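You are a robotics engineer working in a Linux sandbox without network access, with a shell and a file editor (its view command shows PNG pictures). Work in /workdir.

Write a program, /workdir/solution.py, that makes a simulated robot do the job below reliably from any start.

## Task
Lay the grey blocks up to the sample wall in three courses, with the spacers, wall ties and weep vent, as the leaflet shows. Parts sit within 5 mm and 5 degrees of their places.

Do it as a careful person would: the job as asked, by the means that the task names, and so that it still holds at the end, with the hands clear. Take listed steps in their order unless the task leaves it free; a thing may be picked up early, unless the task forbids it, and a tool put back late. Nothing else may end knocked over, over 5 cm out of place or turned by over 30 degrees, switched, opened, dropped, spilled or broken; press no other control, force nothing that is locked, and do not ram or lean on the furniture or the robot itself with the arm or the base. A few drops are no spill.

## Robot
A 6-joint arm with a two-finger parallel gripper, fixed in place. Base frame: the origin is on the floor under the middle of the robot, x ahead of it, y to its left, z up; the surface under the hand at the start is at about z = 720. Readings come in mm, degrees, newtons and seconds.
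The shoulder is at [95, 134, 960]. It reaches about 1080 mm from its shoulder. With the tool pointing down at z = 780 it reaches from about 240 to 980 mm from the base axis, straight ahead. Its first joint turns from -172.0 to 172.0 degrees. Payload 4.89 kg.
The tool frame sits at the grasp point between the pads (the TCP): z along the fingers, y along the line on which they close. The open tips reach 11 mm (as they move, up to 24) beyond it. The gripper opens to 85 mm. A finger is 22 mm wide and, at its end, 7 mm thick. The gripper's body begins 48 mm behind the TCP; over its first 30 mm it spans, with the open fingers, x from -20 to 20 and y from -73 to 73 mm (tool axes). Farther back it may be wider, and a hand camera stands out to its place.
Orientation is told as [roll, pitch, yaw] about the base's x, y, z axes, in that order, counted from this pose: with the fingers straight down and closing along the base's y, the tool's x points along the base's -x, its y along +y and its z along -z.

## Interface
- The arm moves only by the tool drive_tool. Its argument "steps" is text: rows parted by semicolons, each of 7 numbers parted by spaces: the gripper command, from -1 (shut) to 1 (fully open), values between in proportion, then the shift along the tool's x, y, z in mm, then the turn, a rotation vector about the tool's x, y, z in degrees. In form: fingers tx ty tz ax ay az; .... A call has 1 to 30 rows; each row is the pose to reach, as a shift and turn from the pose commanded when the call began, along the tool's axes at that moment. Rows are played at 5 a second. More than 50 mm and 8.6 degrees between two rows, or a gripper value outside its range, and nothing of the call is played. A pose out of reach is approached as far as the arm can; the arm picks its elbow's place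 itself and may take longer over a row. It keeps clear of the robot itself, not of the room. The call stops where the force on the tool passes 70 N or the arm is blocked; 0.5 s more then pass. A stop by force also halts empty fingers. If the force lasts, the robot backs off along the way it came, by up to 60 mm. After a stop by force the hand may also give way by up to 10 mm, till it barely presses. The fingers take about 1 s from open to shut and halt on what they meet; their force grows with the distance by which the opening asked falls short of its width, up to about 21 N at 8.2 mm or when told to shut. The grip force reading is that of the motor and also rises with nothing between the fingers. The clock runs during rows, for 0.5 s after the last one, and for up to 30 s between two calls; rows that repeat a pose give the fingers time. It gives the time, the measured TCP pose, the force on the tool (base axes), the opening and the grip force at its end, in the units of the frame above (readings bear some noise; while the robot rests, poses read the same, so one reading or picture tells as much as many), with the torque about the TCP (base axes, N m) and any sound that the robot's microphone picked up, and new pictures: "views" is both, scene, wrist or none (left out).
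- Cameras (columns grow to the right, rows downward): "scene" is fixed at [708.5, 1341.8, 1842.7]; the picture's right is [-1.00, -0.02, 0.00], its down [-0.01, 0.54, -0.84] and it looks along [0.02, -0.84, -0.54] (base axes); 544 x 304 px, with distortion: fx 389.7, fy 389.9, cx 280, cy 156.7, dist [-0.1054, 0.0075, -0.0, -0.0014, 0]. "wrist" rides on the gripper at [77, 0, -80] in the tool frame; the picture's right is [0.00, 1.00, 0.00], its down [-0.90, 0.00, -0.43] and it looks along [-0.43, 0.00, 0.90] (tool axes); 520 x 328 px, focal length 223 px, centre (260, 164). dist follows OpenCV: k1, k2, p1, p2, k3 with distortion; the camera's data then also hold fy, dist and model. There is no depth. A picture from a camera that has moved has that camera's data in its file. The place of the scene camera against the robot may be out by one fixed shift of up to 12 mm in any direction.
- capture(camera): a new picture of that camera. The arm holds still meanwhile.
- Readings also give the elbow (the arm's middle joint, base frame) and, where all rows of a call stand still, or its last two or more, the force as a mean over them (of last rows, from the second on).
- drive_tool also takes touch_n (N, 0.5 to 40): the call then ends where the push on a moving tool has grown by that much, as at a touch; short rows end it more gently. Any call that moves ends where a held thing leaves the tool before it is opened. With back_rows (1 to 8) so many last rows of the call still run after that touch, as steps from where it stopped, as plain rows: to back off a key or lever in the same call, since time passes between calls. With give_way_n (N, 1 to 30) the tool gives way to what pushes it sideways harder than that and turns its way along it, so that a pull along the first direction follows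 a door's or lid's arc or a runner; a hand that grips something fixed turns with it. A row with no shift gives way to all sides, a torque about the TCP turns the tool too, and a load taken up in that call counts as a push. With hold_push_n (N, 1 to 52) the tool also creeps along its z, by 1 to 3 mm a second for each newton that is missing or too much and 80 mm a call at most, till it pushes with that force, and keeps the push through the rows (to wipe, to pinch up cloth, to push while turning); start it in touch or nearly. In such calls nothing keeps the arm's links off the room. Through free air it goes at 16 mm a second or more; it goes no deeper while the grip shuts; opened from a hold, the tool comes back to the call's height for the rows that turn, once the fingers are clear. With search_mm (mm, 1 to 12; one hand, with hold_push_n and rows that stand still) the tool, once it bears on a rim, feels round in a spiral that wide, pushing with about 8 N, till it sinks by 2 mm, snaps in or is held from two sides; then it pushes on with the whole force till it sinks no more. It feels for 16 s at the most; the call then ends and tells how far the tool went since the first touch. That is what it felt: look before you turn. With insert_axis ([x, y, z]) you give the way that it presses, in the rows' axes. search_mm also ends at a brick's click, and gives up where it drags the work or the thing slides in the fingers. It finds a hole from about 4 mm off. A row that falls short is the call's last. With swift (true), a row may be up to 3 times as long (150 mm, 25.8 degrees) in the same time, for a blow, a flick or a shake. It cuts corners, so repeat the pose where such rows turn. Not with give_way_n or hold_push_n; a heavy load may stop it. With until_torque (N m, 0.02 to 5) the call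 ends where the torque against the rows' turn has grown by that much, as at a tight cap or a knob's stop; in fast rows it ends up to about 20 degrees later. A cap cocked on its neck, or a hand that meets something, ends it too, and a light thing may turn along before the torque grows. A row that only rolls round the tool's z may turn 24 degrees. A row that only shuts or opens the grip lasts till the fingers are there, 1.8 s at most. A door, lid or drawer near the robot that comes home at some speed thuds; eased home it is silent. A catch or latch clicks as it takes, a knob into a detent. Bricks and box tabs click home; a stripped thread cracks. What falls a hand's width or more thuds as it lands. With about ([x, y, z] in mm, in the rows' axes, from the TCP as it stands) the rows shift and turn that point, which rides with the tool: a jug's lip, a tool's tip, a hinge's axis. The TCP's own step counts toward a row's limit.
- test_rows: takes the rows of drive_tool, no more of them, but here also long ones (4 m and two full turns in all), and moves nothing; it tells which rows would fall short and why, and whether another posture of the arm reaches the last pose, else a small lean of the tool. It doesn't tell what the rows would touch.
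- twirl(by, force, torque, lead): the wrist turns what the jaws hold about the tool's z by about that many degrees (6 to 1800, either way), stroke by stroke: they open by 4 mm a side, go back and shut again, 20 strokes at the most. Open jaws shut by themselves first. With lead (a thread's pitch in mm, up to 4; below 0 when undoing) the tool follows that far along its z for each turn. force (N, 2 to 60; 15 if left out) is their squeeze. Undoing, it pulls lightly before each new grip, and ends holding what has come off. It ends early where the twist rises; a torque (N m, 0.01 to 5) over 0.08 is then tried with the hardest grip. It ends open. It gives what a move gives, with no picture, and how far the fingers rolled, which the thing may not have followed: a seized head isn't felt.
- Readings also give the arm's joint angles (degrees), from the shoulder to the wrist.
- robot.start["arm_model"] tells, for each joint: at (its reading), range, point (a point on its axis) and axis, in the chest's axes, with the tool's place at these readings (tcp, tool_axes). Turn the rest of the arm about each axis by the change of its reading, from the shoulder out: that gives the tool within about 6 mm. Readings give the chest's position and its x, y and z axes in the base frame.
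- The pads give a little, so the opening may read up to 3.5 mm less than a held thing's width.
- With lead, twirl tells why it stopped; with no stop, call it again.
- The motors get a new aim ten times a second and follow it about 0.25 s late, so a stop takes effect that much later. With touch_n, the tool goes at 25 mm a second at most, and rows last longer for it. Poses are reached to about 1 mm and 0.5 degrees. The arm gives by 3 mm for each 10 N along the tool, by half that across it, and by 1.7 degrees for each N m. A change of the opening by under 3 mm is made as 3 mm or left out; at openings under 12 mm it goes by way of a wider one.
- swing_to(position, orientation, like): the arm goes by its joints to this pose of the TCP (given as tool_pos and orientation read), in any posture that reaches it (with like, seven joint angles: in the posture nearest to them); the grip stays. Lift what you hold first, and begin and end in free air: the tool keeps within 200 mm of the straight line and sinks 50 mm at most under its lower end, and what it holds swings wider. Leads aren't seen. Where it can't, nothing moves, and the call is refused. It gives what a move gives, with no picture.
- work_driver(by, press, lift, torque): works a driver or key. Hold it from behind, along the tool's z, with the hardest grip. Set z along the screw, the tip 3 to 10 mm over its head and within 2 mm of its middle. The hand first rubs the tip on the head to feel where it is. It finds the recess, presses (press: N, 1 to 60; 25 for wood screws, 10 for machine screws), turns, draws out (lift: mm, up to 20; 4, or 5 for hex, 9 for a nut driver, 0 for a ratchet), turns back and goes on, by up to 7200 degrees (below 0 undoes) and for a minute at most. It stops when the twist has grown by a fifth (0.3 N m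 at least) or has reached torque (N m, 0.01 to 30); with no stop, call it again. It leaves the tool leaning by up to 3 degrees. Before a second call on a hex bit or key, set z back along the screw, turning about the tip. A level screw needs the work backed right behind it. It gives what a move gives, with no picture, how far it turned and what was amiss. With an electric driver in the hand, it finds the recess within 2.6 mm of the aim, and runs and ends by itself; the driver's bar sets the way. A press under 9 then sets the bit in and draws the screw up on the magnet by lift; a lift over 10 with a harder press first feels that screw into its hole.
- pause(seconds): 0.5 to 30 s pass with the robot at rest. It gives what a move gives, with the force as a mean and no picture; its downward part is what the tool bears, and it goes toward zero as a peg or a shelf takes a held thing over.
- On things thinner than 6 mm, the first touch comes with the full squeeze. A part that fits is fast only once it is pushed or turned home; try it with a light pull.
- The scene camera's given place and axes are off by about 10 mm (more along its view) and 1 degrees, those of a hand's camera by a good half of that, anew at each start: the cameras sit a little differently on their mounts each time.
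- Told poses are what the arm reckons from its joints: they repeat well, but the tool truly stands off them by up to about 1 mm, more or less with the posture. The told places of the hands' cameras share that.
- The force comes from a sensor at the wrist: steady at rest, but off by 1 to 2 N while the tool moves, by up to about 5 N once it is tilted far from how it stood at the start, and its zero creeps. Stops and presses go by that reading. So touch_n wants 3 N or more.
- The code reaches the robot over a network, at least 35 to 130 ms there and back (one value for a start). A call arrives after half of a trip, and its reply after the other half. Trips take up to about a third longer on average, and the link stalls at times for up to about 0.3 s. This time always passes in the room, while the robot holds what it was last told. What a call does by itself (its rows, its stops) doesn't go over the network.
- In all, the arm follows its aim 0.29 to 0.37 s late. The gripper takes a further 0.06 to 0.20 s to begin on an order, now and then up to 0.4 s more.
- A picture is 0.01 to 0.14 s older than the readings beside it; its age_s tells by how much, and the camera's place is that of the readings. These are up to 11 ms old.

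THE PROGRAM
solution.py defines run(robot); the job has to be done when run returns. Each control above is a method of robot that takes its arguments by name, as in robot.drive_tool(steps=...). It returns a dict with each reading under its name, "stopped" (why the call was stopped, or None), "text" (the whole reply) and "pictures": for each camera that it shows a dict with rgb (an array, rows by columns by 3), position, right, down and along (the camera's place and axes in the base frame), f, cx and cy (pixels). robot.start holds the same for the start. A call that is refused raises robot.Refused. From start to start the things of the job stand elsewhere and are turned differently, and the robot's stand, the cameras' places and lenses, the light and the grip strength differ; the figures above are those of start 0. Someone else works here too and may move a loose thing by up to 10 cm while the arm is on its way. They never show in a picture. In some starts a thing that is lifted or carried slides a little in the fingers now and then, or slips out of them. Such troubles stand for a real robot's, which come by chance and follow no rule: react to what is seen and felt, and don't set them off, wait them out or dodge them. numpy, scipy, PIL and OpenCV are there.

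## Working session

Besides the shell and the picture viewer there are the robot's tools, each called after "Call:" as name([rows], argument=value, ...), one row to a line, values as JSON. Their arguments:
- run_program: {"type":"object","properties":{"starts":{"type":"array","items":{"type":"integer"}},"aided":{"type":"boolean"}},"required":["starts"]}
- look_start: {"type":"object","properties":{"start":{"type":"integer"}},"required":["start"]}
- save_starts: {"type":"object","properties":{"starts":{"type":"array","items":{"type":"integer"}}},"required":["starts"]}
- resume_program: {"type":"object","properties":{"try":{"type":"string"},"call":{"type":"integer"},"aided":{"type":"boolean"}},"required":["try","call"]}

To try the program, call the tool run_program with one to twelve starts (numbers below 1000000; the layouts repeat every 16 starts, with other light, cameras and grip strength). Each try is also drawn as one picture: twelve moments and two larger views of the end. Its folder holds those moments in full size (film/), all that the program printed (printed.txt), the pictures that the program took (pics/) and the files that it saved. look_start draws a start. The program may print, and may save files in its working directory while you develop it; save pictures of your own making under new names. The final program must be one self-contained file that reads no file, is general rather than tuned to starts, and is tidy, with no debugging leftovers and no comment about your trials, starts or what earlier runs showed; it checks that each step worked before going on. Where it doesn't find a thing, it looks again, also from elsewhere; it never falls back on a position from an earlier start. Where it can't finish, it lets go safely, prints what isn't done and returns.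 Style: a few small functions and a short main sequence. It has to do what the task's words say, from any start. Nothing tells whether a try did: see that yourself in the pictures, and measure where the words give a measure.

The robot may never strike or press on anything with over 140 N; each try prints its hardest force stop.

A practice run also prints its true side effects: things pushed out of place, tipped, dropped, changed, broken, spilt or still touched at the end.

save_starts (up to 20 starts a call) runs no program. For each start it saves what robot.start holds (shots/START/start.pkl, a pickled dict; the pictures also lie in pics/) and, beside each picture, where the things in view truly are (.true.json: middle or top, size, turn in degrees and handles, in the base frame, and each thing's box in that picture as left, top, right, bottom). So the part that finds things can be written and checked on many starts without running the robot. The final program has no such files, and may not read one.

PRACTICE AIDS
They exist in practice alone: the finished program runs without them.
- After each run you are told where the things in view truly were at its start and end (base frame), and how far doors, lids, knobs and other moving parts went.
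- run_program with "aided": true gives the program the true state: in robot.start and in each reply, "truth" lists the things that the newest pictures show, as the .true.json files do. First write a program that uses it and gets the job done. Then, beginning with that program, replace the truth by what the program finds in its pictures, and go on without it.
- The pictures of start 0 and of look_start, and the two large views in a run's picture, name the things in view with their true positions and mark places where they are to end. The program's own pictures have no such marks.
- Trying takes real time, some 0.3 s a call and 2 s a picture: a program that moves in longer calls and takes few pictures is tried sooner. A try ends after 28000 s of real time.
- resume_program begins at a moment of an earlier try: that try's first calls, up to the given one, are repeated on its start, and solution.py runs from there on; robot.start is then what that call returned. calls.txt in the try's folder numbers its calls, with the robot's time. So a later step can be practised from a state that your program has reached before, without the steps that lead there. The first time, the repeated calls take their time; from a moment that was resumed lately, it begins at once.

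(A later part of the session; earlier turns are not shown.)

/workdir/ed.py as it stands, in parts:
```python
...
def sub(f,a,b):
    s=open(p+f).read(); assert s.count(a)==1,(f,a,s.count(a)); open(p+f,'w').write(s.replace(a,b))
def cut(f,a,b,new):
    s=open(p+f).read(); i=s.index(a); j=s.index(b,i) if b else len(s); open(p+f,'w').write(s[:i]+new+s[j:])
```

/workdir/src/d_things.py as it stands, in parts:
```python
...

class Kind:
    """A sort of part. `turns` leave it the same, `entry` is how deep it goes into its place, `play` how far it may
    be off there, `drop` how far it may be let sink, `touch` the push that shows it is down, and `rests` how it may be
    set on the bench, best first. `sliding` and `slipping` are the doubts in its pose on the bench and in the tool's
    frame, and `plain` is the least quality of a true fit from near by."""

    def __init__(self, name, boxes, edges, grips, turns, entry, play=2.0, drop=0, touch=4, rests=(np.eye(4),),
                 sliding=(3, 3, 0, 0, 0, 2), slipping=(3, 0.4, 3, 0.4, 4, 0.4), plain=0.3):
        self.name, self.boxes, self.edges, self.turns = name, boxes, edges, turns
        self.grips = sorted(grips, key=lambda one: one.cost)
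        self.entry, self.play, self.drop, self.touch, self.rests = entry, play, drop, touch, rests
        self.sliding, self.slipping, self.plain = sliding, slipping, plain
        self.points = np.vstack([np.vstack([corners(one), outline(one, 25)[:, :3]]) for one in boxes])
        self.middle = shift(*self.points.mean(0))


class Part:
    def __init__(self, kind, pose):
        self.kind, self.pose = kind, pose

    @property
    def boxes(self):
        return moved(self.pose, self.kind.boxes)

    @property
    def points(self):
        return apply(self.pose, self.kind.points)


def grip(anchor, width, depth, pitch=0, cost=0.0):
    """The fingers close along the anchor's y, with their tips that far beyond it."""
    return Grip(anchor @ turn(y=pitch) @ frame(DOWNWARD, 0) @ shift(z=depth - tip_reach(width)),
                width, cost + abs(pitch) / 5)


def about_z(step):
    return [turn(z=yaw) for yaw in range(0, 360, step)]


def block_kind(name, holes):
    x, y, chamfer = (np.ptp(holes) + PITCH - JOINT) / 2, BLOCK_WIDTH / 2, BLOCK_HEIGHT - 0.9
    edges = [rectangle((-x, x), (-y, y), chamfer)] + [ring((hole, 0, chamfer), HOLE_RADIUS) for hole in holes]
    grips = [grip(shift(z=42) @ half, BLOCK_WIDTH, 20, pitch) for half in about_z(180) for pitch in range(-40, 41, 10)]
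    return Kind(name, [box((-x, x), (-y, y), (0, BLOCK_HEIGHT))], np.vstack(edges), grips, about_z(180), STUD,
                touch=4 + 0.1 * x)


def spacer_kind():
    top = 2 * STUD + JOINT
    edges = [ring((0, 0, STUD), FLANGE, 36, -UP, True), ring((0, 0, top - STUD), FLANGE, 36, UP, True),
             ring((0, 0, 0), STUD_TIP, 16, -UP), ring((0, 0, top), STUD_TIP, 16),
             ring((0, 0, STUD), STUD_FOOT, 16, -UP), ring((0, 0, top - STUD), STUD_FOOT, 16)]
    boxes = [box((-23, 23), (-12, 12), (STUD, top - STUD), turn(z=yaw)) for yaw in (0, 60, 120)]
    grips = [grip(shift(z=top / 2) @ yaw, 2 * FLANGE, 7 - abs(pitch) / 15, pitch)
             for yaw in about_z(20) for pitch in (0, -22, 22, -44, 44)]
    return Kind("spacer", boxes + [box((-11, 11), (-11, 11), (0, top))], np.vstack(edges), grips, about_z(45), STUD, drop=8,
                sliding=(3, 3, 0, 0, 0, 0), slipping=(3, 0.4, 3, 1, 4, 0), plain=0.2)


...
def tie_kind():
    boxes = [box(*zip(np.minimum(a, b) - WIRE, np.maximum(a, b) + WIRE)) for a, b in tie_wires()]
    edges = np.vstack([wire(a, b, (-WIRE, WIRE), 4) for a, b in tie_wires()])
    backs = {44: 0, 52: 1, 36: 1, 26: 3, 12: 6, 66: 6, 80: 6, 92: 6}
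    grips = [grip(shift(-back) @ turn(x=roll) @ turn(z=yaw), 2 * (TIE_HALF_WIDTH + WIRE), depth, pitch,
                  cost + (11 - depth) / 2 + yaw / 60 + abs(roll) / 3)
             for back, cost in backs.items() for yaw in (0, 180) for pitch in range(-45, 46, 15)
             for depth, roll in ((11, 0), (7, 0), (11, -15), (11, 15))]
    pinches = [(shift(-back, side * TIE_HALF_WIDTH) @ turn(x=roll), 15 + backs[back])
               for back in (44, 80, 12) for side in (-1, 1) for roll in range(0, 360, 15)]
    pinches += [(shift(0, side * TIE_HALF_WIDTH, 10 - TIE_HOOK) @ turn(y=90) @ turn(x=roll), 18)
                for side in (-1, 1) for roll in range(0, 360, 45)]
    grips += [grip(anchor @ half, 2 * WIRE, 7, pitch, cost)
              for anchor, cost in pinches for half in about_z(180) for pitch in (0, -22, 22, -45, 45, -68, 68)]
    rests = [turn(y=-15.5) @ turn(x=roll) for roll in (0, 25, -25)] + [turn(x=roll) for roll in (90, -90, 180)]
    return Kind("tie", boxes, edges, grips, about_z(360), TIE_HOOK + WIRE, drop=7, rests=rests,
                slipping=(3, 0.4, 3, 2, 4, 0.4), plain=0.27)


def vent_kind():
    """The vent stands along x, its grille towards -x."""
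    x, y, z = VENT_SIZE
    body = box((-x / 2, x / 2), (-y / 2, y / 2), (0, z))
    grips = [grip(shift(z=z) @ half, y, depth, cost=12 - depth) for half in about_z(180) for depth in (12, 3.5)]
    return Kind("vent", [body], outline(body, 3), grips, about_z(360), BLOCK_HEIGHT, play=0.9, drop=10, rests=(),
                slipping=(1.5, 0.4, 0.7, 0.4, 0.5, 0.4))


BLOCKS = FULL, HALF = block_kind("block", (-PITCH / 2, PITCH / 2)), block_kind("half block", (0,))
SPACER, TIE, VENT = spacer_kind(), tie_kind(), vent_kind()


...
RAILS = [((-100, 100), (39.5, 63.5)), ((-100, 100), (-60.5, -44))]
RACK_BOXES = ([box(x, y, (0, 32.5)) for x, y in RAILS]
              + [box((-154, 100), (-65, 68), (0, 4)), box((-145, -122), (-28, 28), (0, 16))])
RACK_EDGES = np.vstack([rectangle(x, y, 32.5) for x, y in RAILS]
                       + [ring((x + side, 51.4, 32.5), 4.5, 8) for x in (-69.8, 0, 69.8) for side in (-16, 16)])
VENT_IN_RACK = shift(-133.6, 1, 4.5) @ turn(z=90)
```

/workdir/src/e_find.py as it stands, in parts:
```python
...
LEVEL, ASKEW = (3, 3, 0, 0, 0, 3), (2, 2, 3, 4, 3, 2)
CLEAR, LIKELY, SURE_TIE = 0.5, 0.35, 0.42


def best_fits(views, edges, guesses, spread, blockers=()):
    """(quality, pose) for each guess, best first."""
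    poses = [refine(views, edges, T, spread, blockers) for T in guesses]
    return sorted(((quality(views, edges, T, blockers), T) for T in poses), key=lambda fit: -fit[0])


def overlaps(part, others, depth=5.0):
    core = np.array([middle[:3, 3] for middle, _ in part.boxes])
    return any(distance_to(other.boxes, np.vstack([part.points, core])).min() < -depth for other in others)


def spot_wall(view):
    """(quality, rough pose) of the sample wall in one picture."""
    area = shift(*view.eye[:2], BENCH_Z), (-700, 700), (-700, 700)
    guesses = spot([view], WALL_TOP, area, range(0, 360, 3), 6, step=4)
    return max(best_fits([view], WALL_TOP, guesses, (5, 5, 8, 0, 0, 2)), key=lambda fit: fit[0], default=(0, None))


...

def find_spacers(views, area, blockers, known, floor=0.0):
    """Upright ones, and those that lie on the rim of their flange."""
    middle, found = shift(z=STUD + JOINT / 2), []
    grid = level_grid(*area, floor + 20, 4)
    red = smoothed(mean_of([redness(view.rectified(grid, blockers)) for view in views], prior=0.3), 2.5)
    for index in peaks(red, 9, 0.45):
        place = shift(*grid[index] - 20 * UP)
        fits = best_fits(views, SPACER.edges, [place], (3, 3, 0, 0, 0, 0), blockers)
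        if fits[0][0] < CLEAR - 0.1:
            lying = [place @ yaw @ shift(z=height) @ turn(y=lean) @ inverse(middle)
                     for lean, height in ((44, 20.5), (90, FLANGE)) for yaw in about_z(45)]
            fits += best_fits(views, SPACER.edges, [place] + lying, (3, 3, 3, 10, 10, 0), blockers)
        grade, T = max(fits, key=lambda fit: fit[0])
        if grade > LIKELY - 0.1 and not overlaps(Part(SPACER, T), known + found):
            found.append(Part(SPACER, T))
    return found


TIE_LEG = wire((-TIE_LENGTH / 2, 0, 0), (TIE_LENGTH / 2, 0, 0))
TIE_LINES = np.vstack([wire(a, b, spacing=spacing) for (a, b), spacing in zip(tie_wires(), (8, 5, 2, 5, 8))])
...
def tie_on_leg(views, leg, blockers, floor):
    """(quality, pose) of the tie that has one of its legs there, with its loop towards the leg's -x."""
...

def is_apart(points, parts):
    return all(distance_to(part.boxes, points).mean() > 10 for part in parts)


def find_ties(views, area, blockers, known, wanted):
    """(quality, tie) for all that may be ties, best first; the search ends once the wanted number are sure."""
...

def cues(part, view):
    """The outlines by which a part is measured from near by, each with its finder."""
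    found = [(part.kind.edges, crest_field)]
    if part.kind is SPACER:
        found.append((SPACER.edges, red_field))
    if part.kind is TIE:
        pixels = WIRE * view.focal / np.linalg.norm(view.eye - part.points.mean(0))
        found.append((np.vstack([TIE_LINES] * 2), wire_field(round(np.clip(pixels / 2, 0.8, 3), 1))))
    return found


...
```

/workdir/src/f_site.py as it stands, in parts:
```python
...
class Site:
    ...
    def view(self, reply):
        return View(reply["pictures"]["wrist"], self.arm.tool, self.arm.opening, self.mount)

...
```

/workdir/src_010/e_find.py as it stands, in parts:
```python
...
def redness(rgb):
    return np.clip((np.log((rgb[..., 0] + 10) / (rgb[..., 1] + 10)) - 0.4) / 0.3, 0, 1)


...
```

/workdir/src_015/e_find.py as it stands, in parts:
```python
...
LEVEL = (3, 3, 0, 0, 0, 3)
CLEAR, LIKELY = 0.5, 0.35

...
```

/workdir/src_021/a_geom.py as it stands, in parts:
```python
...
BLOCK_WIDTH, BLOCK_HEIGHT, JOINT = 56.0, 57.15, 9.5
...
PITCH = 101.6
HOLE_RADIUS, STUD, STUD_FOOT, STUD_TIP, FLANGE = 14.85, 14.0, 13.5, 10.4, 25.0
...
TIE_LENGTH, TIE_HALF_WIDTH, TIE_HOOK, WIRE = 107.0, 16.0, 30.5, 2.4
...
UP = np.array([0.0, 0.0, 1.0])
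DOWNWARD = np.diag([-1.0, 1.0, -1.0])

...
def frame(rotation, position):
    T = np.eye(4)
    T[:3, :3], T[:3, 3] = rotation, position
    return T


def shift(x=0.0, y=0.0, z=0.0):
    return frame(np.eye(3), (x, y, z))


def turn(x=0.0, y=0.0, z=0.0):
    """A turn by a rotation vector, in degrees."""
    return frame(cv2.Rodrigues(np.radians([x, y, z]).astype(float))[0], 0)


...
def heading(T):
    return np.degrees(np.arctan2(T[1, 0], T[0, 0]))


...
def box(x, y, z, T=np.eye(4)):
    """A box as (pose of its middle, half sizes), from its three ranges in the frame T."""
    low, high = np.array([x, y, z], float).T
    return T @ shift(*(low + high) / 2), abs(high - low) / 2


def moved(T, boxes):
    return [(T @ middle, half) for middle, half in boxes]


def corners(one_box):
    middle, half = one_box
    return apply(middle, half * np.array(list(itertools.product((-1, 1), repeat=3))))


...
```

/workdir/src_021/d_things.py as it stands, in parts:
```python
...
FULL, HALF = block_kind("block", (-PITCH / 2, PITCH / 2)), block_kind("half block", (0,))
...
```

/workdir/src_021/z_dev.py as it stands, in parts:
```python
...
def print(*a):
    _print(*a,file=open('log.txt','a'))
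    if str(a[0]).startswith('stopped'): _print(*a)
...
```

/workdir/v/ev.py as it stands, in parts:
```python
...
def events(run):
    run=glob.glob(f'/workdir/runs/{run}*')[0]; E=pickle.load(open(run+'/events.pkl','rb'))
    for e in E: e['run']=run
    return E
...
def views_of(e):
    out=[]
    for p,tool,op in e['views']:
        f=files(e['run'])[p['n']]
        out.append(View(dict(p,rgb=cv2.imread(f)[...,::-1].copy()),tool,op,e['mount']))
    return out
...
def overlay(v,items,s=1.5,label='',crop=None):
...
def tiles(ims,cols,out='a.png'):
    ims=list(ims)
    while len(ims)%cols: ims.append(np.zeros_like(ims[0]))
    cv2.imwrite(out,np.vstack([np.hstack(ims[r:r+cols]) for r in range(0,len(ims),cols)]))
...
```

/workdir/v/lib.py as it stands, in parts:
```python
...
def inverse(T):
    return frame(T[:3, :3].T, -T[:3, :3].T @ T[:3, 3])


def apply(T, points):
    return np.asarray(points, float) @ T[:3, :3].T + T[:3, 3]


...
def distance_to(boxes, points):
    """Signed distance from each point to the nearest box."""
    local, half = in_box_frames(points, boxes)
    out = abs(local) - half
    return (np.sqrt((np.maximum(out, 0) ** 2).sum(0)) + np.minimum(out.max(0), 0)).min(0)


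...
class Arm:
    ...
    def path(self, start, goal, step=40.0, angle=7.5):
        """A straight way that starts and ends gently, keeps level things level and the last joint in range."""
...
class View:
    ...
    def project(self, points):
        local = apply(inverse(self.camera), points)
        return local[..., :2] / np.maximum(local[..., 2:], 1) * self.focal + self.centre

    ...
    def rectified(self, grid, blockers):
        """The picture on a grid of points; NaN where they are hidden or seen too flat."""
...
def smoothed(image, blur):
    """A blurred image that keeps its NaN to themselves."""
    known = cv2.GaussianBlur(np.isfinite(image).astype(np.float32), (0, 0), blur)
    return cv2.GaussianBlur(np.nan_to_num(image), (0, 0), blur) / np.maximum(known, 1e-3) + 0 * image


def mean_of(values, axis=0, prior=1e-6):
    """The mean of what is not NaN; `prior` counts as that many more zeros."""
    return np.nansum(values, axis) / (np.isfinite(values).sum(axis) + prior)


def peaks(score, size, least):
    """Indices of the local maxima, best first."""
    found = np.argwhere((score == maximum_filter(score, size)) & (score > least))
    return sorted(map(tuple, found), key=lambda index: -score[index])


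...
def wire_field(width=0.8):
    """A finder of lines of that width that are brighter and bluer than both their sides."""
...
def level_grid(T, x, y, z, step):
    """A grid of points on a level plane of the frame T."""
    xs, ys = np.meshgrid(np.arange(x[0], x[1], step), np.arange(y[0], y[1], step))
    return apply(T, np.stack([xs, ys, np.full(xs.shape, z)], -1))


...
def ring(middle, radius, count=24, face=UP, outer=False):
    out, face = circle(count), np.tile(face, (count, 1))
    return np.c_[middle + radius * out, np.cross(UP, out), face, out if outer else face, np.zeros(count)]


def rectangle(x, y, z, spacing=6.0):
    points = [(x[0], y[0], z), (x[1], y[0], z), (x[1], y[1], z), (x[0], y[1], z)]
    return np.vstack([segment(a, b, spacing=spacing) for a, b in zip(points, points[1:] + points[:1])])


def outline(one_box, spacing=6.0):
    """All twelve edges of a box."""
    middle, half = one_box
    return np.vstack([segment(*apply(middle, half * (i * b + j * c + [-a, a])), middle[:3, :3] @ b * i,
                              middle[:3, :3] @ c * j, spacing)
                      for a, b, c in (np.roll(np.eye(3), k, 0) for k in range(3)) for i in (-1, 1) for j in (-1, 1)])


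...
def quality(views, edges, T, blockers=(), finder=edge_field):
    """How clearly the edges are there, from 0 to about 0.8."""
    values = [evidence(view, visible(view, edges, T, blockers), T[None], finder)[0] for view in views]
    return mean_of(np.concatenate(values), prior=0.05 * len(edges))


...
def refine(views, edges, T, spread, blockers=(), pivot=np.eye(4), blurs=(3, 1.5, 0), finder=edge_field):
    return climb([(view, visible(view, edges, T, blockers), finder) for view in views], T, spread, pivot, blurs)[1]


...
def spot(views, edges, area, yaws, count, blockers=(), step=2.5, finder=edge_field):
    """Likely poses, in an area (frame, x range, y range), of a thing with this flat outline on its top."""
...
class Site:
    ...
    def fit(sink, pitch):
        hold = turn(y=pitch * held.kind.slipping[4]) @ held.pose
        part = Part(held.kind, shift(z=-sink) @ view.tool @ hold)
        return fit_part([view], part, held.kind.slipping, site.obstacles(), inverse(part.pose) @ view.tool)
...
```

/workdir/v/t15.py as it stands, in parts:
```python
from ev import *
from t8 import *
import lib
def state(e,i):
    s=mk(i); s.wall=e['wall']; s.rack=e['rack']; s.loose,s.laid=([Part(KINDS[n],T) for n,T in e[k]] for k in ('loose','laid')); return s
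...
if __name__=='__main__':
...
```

```bash
cd /workdir/v && cat > t30.py <<'EOF'
from t15 import *
ims=[]
E=events('026_start48'); e=[e for e in E if e['tag']=='survey' and e['n']==357][0]
c=np.array([591,-529,758.]); print(apply(inverse(e['wall']),c))
for v in views_of(e)[6:9]:
    p=v.project(c); x,y=np.clip(p,(80,60),(440,268)).astype(int); ims.append(overlay(v,[],3.2,'',(x-80,x+80,y-60,y+60)))
e=[e for e in E if e['tag']=='confirm' and e['part'][0]=='vent' and len(e['views'])==3][0]
for v in views_of(e):
    p=v.project(apply(e['T'],(0,0,30))); x,y=np.clip(p,(80,60),(440,268)).astype(int); v.shot[0]['rgb']=(255*(v.shot[0]['rgb']/255)**0.6).astype(np.uint8); ims.append(overlay(v,[],3.2,'',(x-80,x+80,y-60,y+60)))
tiles(ims,3)
EOF
python3 t30.py
```

```text
[253.47 165.4   38.63]
```

View /workdir/v/a.png

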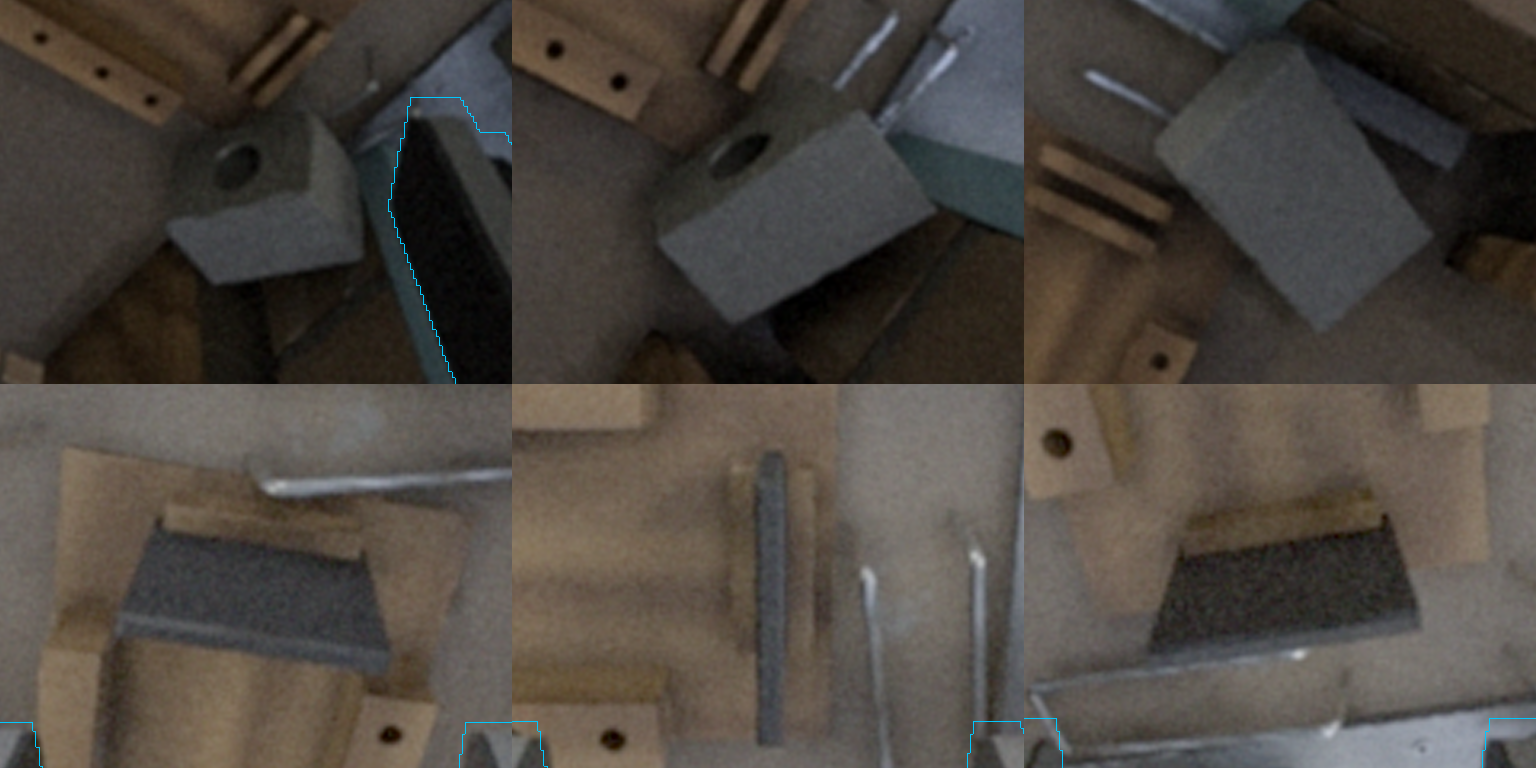

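```bash
cd /workdir && grep -n "^\[32[0-9]\|^\[33[0-9]\|^\[30[0-9]" runs/026_start48/log.txt | cut -c1-150; sed -n '325,340p' runs/026_start48/calls.txt | tr '\n' ';'; echo; grep "^\[24[0-9]\|^\[278\] s" runs/026_start48/log.txt | cut -c1-190;  sed -n '243,256p' runs/026_start48/calls.txt | tr '\n' ';'; for r in 021_start52 021_start51 021_start63 026_start51 021_start50; do echo; echo $r; grep -B4 -A1 "left the tool" runs/$r/log.txt | grep -v "shut\|confirm" | cut -c1-260; done
```

```text
106:[301 t634] confirm half block q0.47 at 316.2 286.6 0.0 | 0.0 0.0 82.9 d -0.1 0.2 0.0 0.0 0.0 -0.5
107:[302 t636] shut 64.8 of 66
108:[306 t642] confirm half block q0.56 at 327.9 251.7 0.0 | 0.0 0.0 82.9 d 1.4 2.3 0.0 0.0 0.0 0.2
109:[306 t642] plan lay half block [376. -39.   0.] cost 0.2 open 82 tilt 0 to [-152.   -0.   75.]
110:[309 t651] confirm half block q0.38 at 375.9 -38.5 0.0 | 0.0 0.0 169.9 d -0.1 -0.1 0.0 0.0 0.0 -0.0
115:[321 t674] held half block q0.54 at -152.6 0.4 74.8 | -0.1 0.0 179.7 d 0.1 -0.2 -0.3 0.0 -0.0 -0.0
116:[324 t678] confirm half block q0.55 at -151.9 0.7 74.4 | 0.0 0.0 179.3 d -0.5 -0.7 -0.2 0.0 0.0 -0.7
117:[324 t678] plan lay half block [328. 252.   0.] cost 6.9 open 65 tilt 0 to [152.   0.  75.]
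118:[326 t684] confirm half block q0.41 at 327.9 251.2 0.0 | 0.0 0.0 82.4 d -0.5 -0.1 0.0 0.0 0.0 -0.5
119:[329 t688] confirm half block q0.44 at 327.2 251.3 0.0 | 0.0 0.0 83.0 d -0.0 0.7 0.0 0.0 0.0 0.6
120:[330 t690] shut 56.4 of 56
325 683.7 s drive_tool;326 683.8 s capture;327 685.2 s drive_tool;328 688.1 s drive_tool;329 688.2 s capture;330 690.4 s drive_tool;331 692.5 s drive_tool;332 695.5 s drive_tool;333 696.6 s drive_tool;334 698.1 s drive_tool;335 699.7 s drive_tool;336 704.3 s drive_tool;337 704.4 s capture;338 706.8 s drive_tool;339 706.9 s capture;340 709.1 s drive_tool;
[242 t494] confirm tie q0.47 at 101.4 95.3 67.9 | 0.0 0.0 90.1 d 0.6 0.2 0.4 0.0 0.0 0.1
[242 t494] plan lay block [-405.  -25.    0.] cost 0.1 open 82 tilt 0 to [-0.  0. 75.]
[244 t499] confirm block q0.56 at -405.0 -24.8 0.0 | 0.0 0.0 3.8 d 0.1 0.1 0.0 0.0 0.0 -0.0
[247 t503] confirm block q0.46 at -404.5 -24.8 0.0 | 0.0 0.0 4.0 d 0.5 -0.0 0.0 0.0 0.0 0.2
[248 t506] shut 55.9 of 56
243 498.6 s drive_tool;244 498.6 s capture;245 500.1 s drive_tool;246 503.0 s drive_tool;247 503.1 s capture;248 505.6 s drive_tool;249 507.4 s drive_tool;250 508.5 s drive_tool;251 509.8 s drive_tool;252 511.3 s drive_tool;253 518.0 s drive_tool;254 518.1 s capture;255 520.5 s drive_tool;256 520.6 s capture;
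021_start52
[273 t475] plan lay half block [343. -41.   0.] cost 0.1 open 82 tilt 0 to [152.   0.  75.]
looking again: stopped in row 7: the held thing left the tool; the commanded pose is now the measured one
[309 t543] tie near 504 177 [np.float64(0.41), np.float64(0.41), np.float64(0.41), np.float64(0.41), np.float64(0.4), np.float64(0.37)]

021_start51
[54 t95] plan lay block [-361.   55.    0.] cost 3.5 open 82 tilt 10 to [-103.    0.    8.]
looking again: stopped in row 7: the held thing left the tool; the commanded pose is now the measured one
[84 t138] survey block(-352,55), block(-403,-56), block(361,-173), block(-392,-161), block(-337,270), half block(335,-86), half block(475,-60), spacer(233,-33), spacer(199,-164), spacer(-173,-106), spacer(-177,-188), spacer(-93,-148), spacer(106,-69), spacer(1
--
[318 t554] plan lay half block [335. -86.   0.] cost 1.9 open 72 tilt 0 to [152.   0.  75.]
looking again: stopped in row 7: the held thing left the tool; the commanded pose is now the measured one
[348 t600] survey block(-407,296), block(360,-173), half block(334,-91), spacer(-173,-106), spacer(-93,-148), spacer(-178,-188), spacer(14,-135), tie(277,289,t14)

021_start63
[53 t94] plan set aside spacer [-110.  -50.    0.] cost 8.3 open 76 tilt 0 to [ 240. -170.    0.]
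looking again: stopped in row 7: the held thing left the tool; the commanded pose is now the measured one
[89 t167] tie near 514 189 [np.float64(0.42), np.float64(0.42), np.float64(0.42), np.float64(0.42), np.float64(0.42), np.float64(0.42), np.float64(0.39)]

026_start51
[81 t142] plan lay block [-328.  163.    0.] cost 7.2 open 82 tilt 20 to [103.   0.   8.]
looking again: stopped in row 7: the held thing left the tool; the commanded pose is now the measured one
[111 t183] survey block(-403,-56), block(-392,-161), block(361,-173), block(-322,149), half block(336,-86), half block(475,-60), spacer(233,-32), spacer(199,-164), spacer(-173,-106), spacer(-177,-188), spacer(-93,-148), spacer(106,-69), spacer(15,-135), spacer

021_start50
[80 t173] plan set aside spacer [ 68. -54.   0.] cost 6.6 open 76 tilt 0 to [ -90. -110.    0.]
looking again: stopped in row 6: the held thing left the tool; the commanded pose is now the measured one
[118 t254] tie near 390 191 [np.float64(0.47)]
--
[273 t539] plan lay tie [349. 197.  32.] cost 17.2 open 31 tilt 16 to [102.  95.  68.]
looking again: stopped in row 6: the held thing left the tool; the commanded pose is now the measured one
[309 t608] tie near 506 175 [np.float64(0.46)]
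```

```bash
cd /workdir && cp -r src src_026 && cat v/mkresume.py v/data.py v/t9.py v/lg.py | head -90; grep -n "tie" v/t7.py | head
```

```text
# mkresume.py RUN CALL [body.py]: solution.py that goes on from that call with the site's state restored
import sys,pickle,glob,subprocess,base64,re
run=glob.glob(f'/workdir/runs/{sys.argv[1]}*')[0]; call=int(sys.argv[2])
E=pickle.load(open(run+'/events.pkl','rb')); e=[e for e in E if e['n']<=call+1][-1]
st=pickle.load(open(f"/workdir/shots/{int(run.split('start')[-1])%16}/start.pkl",'rb'))
loose=list(e['loose'])+([e['part']] if e['part'] and e['tag']=='confirm' and e['part'][1][2,3]<e['wall'][2,3]+4 else [])
S=dict(wall=e['wall'],mount=e['mount'],rack=e['rack'],loose=loose,laid=e['laid'],model=st['arm_model'])
subprocess.run(['/workdir/build.sh','dev'])
body=open(sys.argv[3]).read() if len(sys.argv)>3 else '''
def body(site):
    try:
        for kind,place in STEPS[len(site.laid):]: lay(site,kind,site.wall@place)
    except Trouble as t: print('stopped',t)
'''
open('/workdir/solution.py','a').write(f'''
import base64
_S=_pk.loads(base64.b64decode({base64.b64encode(pickle.dumps(S))!r}))
def _run(robot):
    robot.start=dict(robot.pause(seconds=0.5),arm_model=_S['model'],pictures=robot.capture(camera='wrist')['pictures'])
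    site=Site(robot); K={{k.name:k for k in (FULL,HALF,SPACER,TIE,VENT)}}
    site.wall,site.mount,site.rack=_S['wall'],_S['mount'],_S['rack']; site.surveyed=True
    site.loose,site.laid=([Part(K[n],T) for n,T in _S[k]] for k in ('loose','laid'))
    body(site)
'''+body)
print(e['n'],e['tag'],len(S['loose']),len(S['laid']))
from lib import *
import pickle,json,glob,time,sys,os
np.set_printoptions(suppress=True,precision=2,linewidth=170)
def load(i):
    p=sorted(glob.glob(f'/workdir/runs/*_start{i}/survey.pkl'))
    if not p: return None
    d=pickle.load(open(p[-1],'rb')); m=d['mount']
    d['views']=[View(a,b,c,m) for a,b,c,_ in d['log']]
    d['truth']={}
    for *_,t in d['log']:
        for x in t or []: d['truth'][(x['name'],tuple(x['centre']))]=x
    return d
def u8(a): return np.clip(np.nan_to_num(a),0,255).astype(np.uint8)[...,::-1].copy()
from ev import *
import lib
E=events('018_start42'); S=[e for e in E if e['tag']=='survey']
P=pickle.load(open('parts.pkl','rb'))
T0=[T for n,T in P[10]['parts'] if n=='tie'][1]
for e in S[:4]:
    V=views_of(e); w=e['wall']; area=(w,(-590,590),(-260,440)); 
    known=[Part(KINDS[n],T) for n,T in e['loose']+e['laid'] if n not in('tie','vent')]
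    bl=moved(w,TALL_BOXES)+boxes_of([p for p in known if p.kind is not SPACER])
    T=refine(V,TIE_LINES,T0,(4,2,3,6,3,2),bl,TIE_MIDDLE,(1.5,0),wire_field())
    print(e['n'],'true grade',tie_grade(V,T,bl),quality(V,TIE_LINES,T,bl,wire_field()),quality(V,TIE.edges,T,bl),Part(TIE,T).points[:,2].min()-w[2,3])
    legs=[(z,U@shift(z=z)) for z in (10,22,34) for U in spot(V,TIE_LEG+z*np.eye(13)[2],area,range(0,180,5),20,bl,finder=wire_field())]
    legs=sorted(((quality(V,TIE_LEG,U,bl,wire_field()),z,U) for z,U in legs),key=lambda x:-x[0])
    for k,(q,z,U) in enumerate(legs):
        if distance_to(Part(TIE,T).boxes,U[None,:3,3]).min()<30: print('   leg',k,round(q,2),z,apply(inverse(w),U[:3,3]).round(),round(heading(inverse(w)@U)))
    DEBUG.clear(); find_ties(V,area,bl,known,3); print('   ',[(float(g),apply(inverse(w),Part(TIE,U).points.mean(0)).round().tolist()) for g,U in DEBUG][:8])
import sys,glob,re
# condensed log: only unusual lines
for d in sorted(glob.glob(f'/workdir/runs/{sys.argv[1]}*')):
    L=open(d+'/log.txt').read().splitlines(); print('==',d.split('/')[-1],L[-1][:12]); last=None; rep=0; lo={}
    for l in L:
        m=re.match(r'\[(\d+) t\d+\] (confirm|held) (.*) q([\d.-]+) at (.*) \| (.*) d ((?:\S+ ){5}\S+)',l); show=None
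        if m:
            k=m[3]; q=float(m[4]); lo[k]=min(lo.get(k,1),q); dd=list(map(float,m[7].split()))
            if max(map(abs,dd[:3]))>3 or max(map(abs,dd[3:]))>3 or q<{'spacer':.25,'tie':.34}.get(k,.41): show=f'{m[1]} {m[2]} {k} q{q} at {m[5]} | {m[6]} d {m[7]}'
        elif 'survey' in l: show=re.sub(r' t\d+\]',']',l).replace('half block','H').replace('block','B').replace('spacer','s')[:int(sys.argv[2]) if len(sys.argv)>2 else 20]
        elif ' plan ' in l: show=l if float(l.split('cost ')[1].split()[0])>12 or ' lay ' not in l else None
        elif ' down ' in l:
            z=float(l.split('[')[-1].strip(' ]').split()[-1]); show=l[:22]+l[l.rindex('['):] if z<-5.5 or 'stopped' in l and 'force on the tool changed' not in l else None
        elif 'shut' in l: show=l if abs(float(l.split()[-1])-float(l.split()[-3])-1)>2.5 else None
        else: show=l[:125]
        if show:
            key=re.sub(r'[\d.-]+','',show)[:40]
            if key in (last or ()) and rep>3: rep+=1; continue
            rep=rep+1 if key in (last or ()) else 0; last=((last or ())+(key,))[-3:]; print('  ',show)
    print('   min q',lo)
17:    DEBUG.clear(); T=find_ties(V,area,bl,B+S,3); line+=f' ties {len(T)} {[round(float(x[0]),2) for x in DEBUG][:8]} '+str([round(float(min(np.abs(p.points-Part(TIE,Q).points).max() for n,Q in P[i]['parts'] if n=='tie')),1) for p in T])
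```

```bash
cd /workdir && python3 - <<'EOF'
from ed import *
# ---- things
cut('d_things.py','class Kind:','def grip(','''class Kind:
    """A sort of part. `edges` are looked for when it is upright and `hull` when it is not; `plain` is the least
    quality of a true fit from near by. `turns` leave it the same, `lies` are the ways it can lie by itself, and
    `rests` the ways it may be set on the bench, best first. `entry` is how deep it goes into its place, `play` how far
    it may be off there, `drop` how far it may be let sink and `touch` the push that shows it is down. `sliding` and
    `slipping` are the doubts in its pose on the bench and in the tool's frame."""

    def __init__(self, name, boxes, edges, grips, turns, lies, entry, hull=None, rests=(UPRIGHT,), play=2.0, drop=0,
                 touch=4, sliding=(3, 3, 0, 0, 0, 2), slipping=(3, 0.4, 3, 0.4, 4, 0.4), plain=0.3):
        self.name, self.boxes, self.grips = name, boxes, sorted(grips, key=lambda one: one.cost)
        self.edges, self.hull, self.plain = edges, edges if hull is None else hull, plain
        self.turns, self.lies, self.rests = turns, lies, rests
        self.entry, self.play, self.drop, self.touch = entry, play, drop, touch
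        self.sliding, self.slipping = sliding, slipping
        self.points = np.vstack([np.vstack([corners(one), outline(one, 25)[:, :3]]) for one in boxes])
        self.middle = shift(*self.points.mean(0))


class Part:
    def __init__(self, kind, pose):
        self.kind, self.pose = kind, pose

    @property
    def boxes(self):
        return moved(self.pose, self.kind.boxes)

    @property
    def points(self):
        return apply(self.pose, self.kind.points)

    @property
    def edges(self):
        return self.kind.edges if self.pose[2, 2] > 0.9 else self.kind.hull

    @property
    def pivot(self):
        """A level frame at the part's middle, in the part's frame."""
        return inverse(self.pose) @ shift(*self.points.mean(0)) @ turn(z=heading(self.pose))


''')
sub('a_geom.py','DOWNWARD = ','UPRIGHT = np.eye(4)\nDOWNWARD = ')
cut('d_things.py','def block_kind','def spacer_kind','''def block_kind(name, holes):
    x, y, z, chamfer = (np.ptp(holes) + PITCH - JOINT) / 2, BLOCK_WIDTH / 2, BLOCK_HEIGHT, 0.9
    rings = [ring((hole, 0, z - chamfer), HOLE_RADIUS) for hole in holes]
    edges = np.vstack(rings + [rectangle((-x, x), (-y, y), z - chamfer)])
    hull = np.vstack(rings + [ring((hole, 0, chamfer), HOLE_RADIUS, face=-UP) for hole in holes]
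                     + [outline(box((-x, x), (-y, y), (chamfer / 2, z - chamfer / 2)))])
    grips = [grip(shift(z=z / 2) @ turn(x=roll) @ shift(z=13.4) @ half, z if roll else 2 * y, 20, pitch, abs(roll) / 30)
             for roll in (0, 90, -90) for half in about_z(180) for pitch in range(-40, 41, 10)]
    return Kind(name, [box((-x, x), (-y, y), (0, z))], edges, grips, about_z(180), (UPRIGHT, turn(x=90), turn(y=90)),
                STUD, hull, rests=[turn(x=roll) for roll in (0, 30, -30)], touch=4 + 0.1 * x)


''')
sub('d_things.py','''    return Kind("spacer", boxes + [box((-11, 11), (-11, 11), (0, top))], np.vstack(edges), grips, about_z(45), STUD, drop=8,
                sliding=(3, 3, 0, 0, 0, 0), slipping=(3, 0.4, 3, 1, 4, 0), plain=0.2)''',
'''    lies = [UPRIGHT] + [yaw @ turn(y=lean) for lean in (44, 90) for yaw in about_z(45)]
    return Kind("spacer", boxes + [box((-11, 11), (-11, 11), (0, top))], np.vstack(edges), grips, about_z(45), lies, STUD,
                drop=8, sliding=(3, 3, 0, 0, 0, 0), slipping=(3, 0.4, 3, 1, 4, 0), plain=0.2)''')
sub('d_things.py','''    rests = [turn(y=-15.5) @ turn(x=roll) for roll in (0, 25, -25)] + [turn(x=roll) for roll in (90, -90, 180)]
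    return Kind("tie", boxes, edges, grips, about_z(360), TIE_HOOK + WIRE, drop=7, rests=rests,
''','''    lies = [turn(y=-15.5)] + [turn(x=roll) for roll in (90, -90, 180)]
    rests = [lies[0] @ turn(x=roll) for roll in (0, 25, -25)] + lies[1:]
    return Kind("tie", boxes, edges, grips, [UPRIGHT], lies, TIE_HOOK + WIRE, rests=rests, drop=7,
''')
cut('d_things.py','''    grips = [grip(shift(z=z) @ half, y, depth''','BLOCKS = FULL','''    grips = [grip(shift(z=z) @ half, y, depth, cost=12 - depth) for half in about_z(180) for depth in (12, 3.5)]
    grips += [grip(shift(z=z - back) @ turn(x=roll) @ turn(z=yaw), x, depth, cost=15)
              for back, depth in ((6, -6), (12, -6), (12, 0)) for roll in (35, 50, -35, -50) for yaw in (90, -90)]
    return Kind("vent", [body], outline(body, 3), grips, [UPRIGHT], (UPRIGHT, turn(x=90)), BLOCK_HEIGHT, play=0.9,
                drop=10, slipping=(1.5, 0.4, 0.7, 0.4, 0.5, 0.4))


''')
sub('d_things.py','''                       + [ring((x + side, 51.4, 32.5), 4.5, 8) for x in (-69.8, 0, 69.8) for side in (-16, 16)])
VENT_IN_RACK = shift(-133.6, 1, 4.5) @ turn(z=90)''','''                       + [ring(slot + (x, 0, 0), 4.5, 8) for slot in TIE_SLOTS for x in (-TIE_HALF_WIDTH, TIE_HALF_WIDTH)])
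RACKED = [(VENT, shift(-133.6, 1, 4.5) @ turn(z=90))] + [(TIE, shift(*slot + WIRE * UP) @ turn(z=90)) for slot in TIE_SLOTS]''')
sub('d_things.py','RACK_BOXES = (','TIE_SLOTS = np.array([(x, 51.4, 32.5) for x in (-69.8, 0, 69.8)])\nRACK_BOXES = (')
EOF
grep -n "roll\|pitch" src/d_things.py | head -30
```

```text
48:def grip(anchor, width, depth, pitch=0, cost=0.0):
50:    return Grip(anchor @ turn(y=pitch) @ frame(DOWNWARD, 0) @ shift(z=depth - tip_reach(width)),
51:                width, cost + abs(pitch) / 5)
64:    grips = [grip(shift(z=z / 2) @ turn(x=roll) @ shift(z=13.4) @ half, z if roll else 2 * y, 20, pitch, abs(roll) / 30)
65:             for roll in (0, 90, -90) for half in about_z(180) for pitch in range(-40, 41, 10)]
67:                STUD, hull, rests=[turn(x=roll) for roll in (0, 30, -30)], touch=4 + 0.1 * x)
76:    grips = [grip(shift(z=top / 2) @ yaw, 2 * FLANGE, 7 - abs(pitch) / 15, pitch)
77:             for yaw in about_z(20) for pitch in (0, -22, 22, -44, 44)]
97:    grips = [grip(shift(-back) @ turn(x=roll) @ turn(z=yaw), 2 * (TIE_HALF_WIDTH + WIRE), depth, pitch,
98:                  cost + (11 - depth) / 2 + yaw / 60 + abs(roll) / 3)
99:             for back, cost in backs.items() for yaw in (0, 180) for pitch in range(-45, 46, 15)
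100:             for depth, roll in ((11, 0), (7, 0), (11, -15), (11, 15))]
101:    pinches = [(shift(-back, side * TIE_HALF_WIDTH) @ turn(x=roll), 15 + backs[back])
102:               for back in (44, 80, 12) for side in (-1, 1) for roll in range(0, 360, 15)]
103:    pinches += [(shift(0, side * TIE_HALF_WIDTH, 10 - TIE_HOOK) @ turn(y=90) @ turn(x=roll), 18)
104:                for side in (-1, 1) for roll in range(0, 360, 45)]
105:    grips += [grip(anchor @ half, 2 * WIRE, 7, pitch, cost)
106:              for anchor, cost in pinches for half in about_z(180) for pitch in (0, -22, 22, -45, 45, -68, 68)]
107:    lies = [turn(y=-15.5)] + [turn(x=roll) for roll in (90, -90, 180)]
108:    rests = [lies[0] @ turn(x=roll) for roll in (0, 25, -25)] + lies[1:]
118:    grips += [grip(shift(z=z - back) @ turn(x=roll) @ turn(z=yaw), x, depth, cost=15)
119:              for back, depth in ((6, -6), (12, -6), (12, 0)) for roll in (35, 50, -35, -50) for yaw in (90, -90)]
```

```bash
cd /workdir && python3 - <<'EOF'
from ed import *
cut('d_things.py','''    grips = [grip(shift(z=z) @ half, y, depth''','BLOCKS = FULL','''    turns = UPRIGHT, shift(z=z) @ turn(x=180)
    grips = [grip(top @ shift(z=z) @ half, y, depth, cost=12 - depth)
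             for top in turns for half in about_z(180) for depth in (12, 3.5)]
    grips += [grip(top @ shift(0, side * off, z - back) @ turn(x=-side * roll) @ turn(z=yaw), x, 0, cost=15 - off / 9)
              for top in turns for side in (-1, 1) for yaw in (90, -90) for back in (13, 22) for roll in (35, 50)
              for off in 11 * np.cos(np.radians(roll)) - np.array([0, 1.5, 4])]
    return Kind("vent", [body], outline(body, 3), grips, turns, (UPRIGHT, turn(x=90)), BLOCK_HEIGHT, rests=turns, play=0.9,
                drop=10, slipping=(1.5, 0.4, 0.7, 0.4, 0.5, 0.4))


''')
sub('d_things.py','cost=15 - off / 9)','cost=15 + off / 2)')
# ---- finders
cut('e_find.py','def find_spacers','TIE_LEG = ','''def slab_fits(views, kind, area, levels, blockers, known):
    """(quality, pose) for blocks or vents that lie on any of their faces, or lean."""
    guesses = []
    for lie, level in itertools.product(kind.lies, levels):
        centred = lie @ inverse(kind.middle)
        x, y, z = apply(centred, kind.points).max(0)
        face = rectangle((-x, x), (-y, y), level + 2 * z, 4)
        guesses += [T @ shift(z=level + z) @ centred for T in spot(views, face, area, range(0, 180, 6), 12, blockers, 3)]
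    guesses = [T for T in guesses if not overlaps(Part(kind, T), known, 15)]
    for T in sorted(guesses, key=lambda T: -quality(views, kind.hull, T, blockers))[:15]:
        for spread in (6, 6, 8, 12, 12, 8), (3, 3, 3, 5, 5, 3):
            T = refine(views, kind.hull, T, spread, blockers, kind.middle)
        yield quality(views, kind.hull, T, blockers), T


def spacer_fits(views, kind, area, levels, blockers, known):
    """(quality, pose) for the red things; they stand or lie on the rim of their flange."""
    for level in levels:
        grid = level_grid(*area, level + STUD + JOINT / 2, 4)
        red = smoothed(mean_of([redness(view.rectified(grid, blockers)) for view in views], prior=0.3), 2.5)
        for index in peaks(red, 9, 0.45):
            upright, *lying = (shift(*grid[index]) @ lie @ inverse(kind.middle) for lie in kind.lies)
            if is_apart(Part(kind, upright).points, known):
                fits = best_fits(views, kind.edges, [upright], (3, 3, 0, 0, 0, 0), blockers)
                if fits[0][0] < kind.sure:
                    fits += best_fits(views, kind.edges, [upright] + lying, (3, 3, 5, 10, 10, 0), blockers, kind.middle)
                yield max(fits, key=lambda fit: fit[0])


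''')
sub('e_find.py','''def best_fits(views, edges, guesses, spread, blockers=()):''','''def best_fits(views, edges, guesses, spread, blockers=(), pivot=UPRIGHT):''')
sub('e_find.py','refine(views, edges, T, spread, blockers) for T in guesses','refine(views, edges, T, spread, blockers, pivot) for T in guesses')
cut('e_find.py','def is_apart','def cues','''def tie_fits(views, kind, area, levels, blockers, known):
    """(quality, pose) for the bright lines, each taken for a leg of a tie."""
    legs = [T @ shift(z=z) for z in np.unique(np.add.outer(levels, (3, 14)))
            for T in spot(views, TIE_LEG + z * np.eye(13)[2], area, range(0, 180, 5), 20, blockers, finder=wire_field())]
    legs = [leg for leg in legs if is_apart(apply(leg, TIE_LEG[:, :3]), known)]
    for leg in sorted(legs, key=lambda T: -quality(views, TIE_LEG, T, blockers, wire_field()))[:30]:
        leg = refine(views, TIE_LEG, leg, (8, 3, 8, 0, 10, 3), blockers, blurs=(1.5, 0), finder=wire_field())
        yield from (tie_on_leg(views, leg @ half, blockers, area[0][2, 3]) for half in about_z(180))


def find_rack(views, area, blockers):
    return best_fits(views, RACK_EDGES, spot(views, RACK_EDGES, area, range(0, 360, 4), 3, blockers), LEVEL, blockers)[0][1]


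''')
sub('e_find.py','''def spot_wall''','''def is_apart(points, parts):
    return all(distance_to(part.boxes, points).mean() > 10 for part in parts)


def spot_wall''')
sub('e_find.py','found = [(part.kind.edges, crest_field)]','found = [(part.edges, crest_field)]')
sub('e_find.py','CLEAR, LIKELY, SURE_TIE = 0.5, 0.35, 0.42','CLEAR, LIKELY = 0.5, 0.35')
EOF
sed -n '/^def look_at/,$p' src/f_site.py | head -5; python3 - <<'EOF'
import sys; sys.path.insert(0,'/workdir/v')
import re,glob,collections
import numpy as np
q=collections.defaultdict(list)
for f in glob.glob('/workdir/runs/02[16]*/log.txt'):
    L=open(f).read().splitlines()
    for a,b in zip(L,L[1:]):
        m=re.match(r'\[(\d+) t\d+\] confirm (.*) q([\d.-]+)',a)
        if m and ' plan ' in b and b.split()[0]==a.split()[0] and m[2] in('tie','vent') and abs(float(a.split(' at ')[1].split()[0]))>200: q[m[2]].append(float(m[3]))
for k in q: print(k,sorted(q[k]))
EOF
```

```text
def look_at(site, part):
    target = apply(inverse(site.wall), part.points.mean(0))
    return look(site, [(target, bearing, 25, 210) for bearing in (10, 90, 170)], part.points)


vent [0.48, 0.49, 0.54, 0.55, 0.56, 0.57, 0.58, 0.58, 0.58, 0.59, 0.59, 0.59, 0.6, 0.6, 0.61]
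tie [0.33, 0.44, 0.44, 0.47, 0.47, 0.48, 0.48, 0.48, 0.48, 0.48, 0.48, 0.49, 0.49, 0.49, 0.5, 0.51, 0.51, 0.51, 0.51, 0.51, 0.52, 0.52, 0.52, 0.52, 0.52, 0.54, 0.55, 0.55, 0.55, 0.56, 0.56, 0.57, 0.57, 0.57, 0.57, 0.57, 0.58, 0.58, 0.58, 0.58, 0.58, 0.59, 0.6, 0.6, 0.61, 0.61, 0.61, 0.62, 0.64, 0.65]
```

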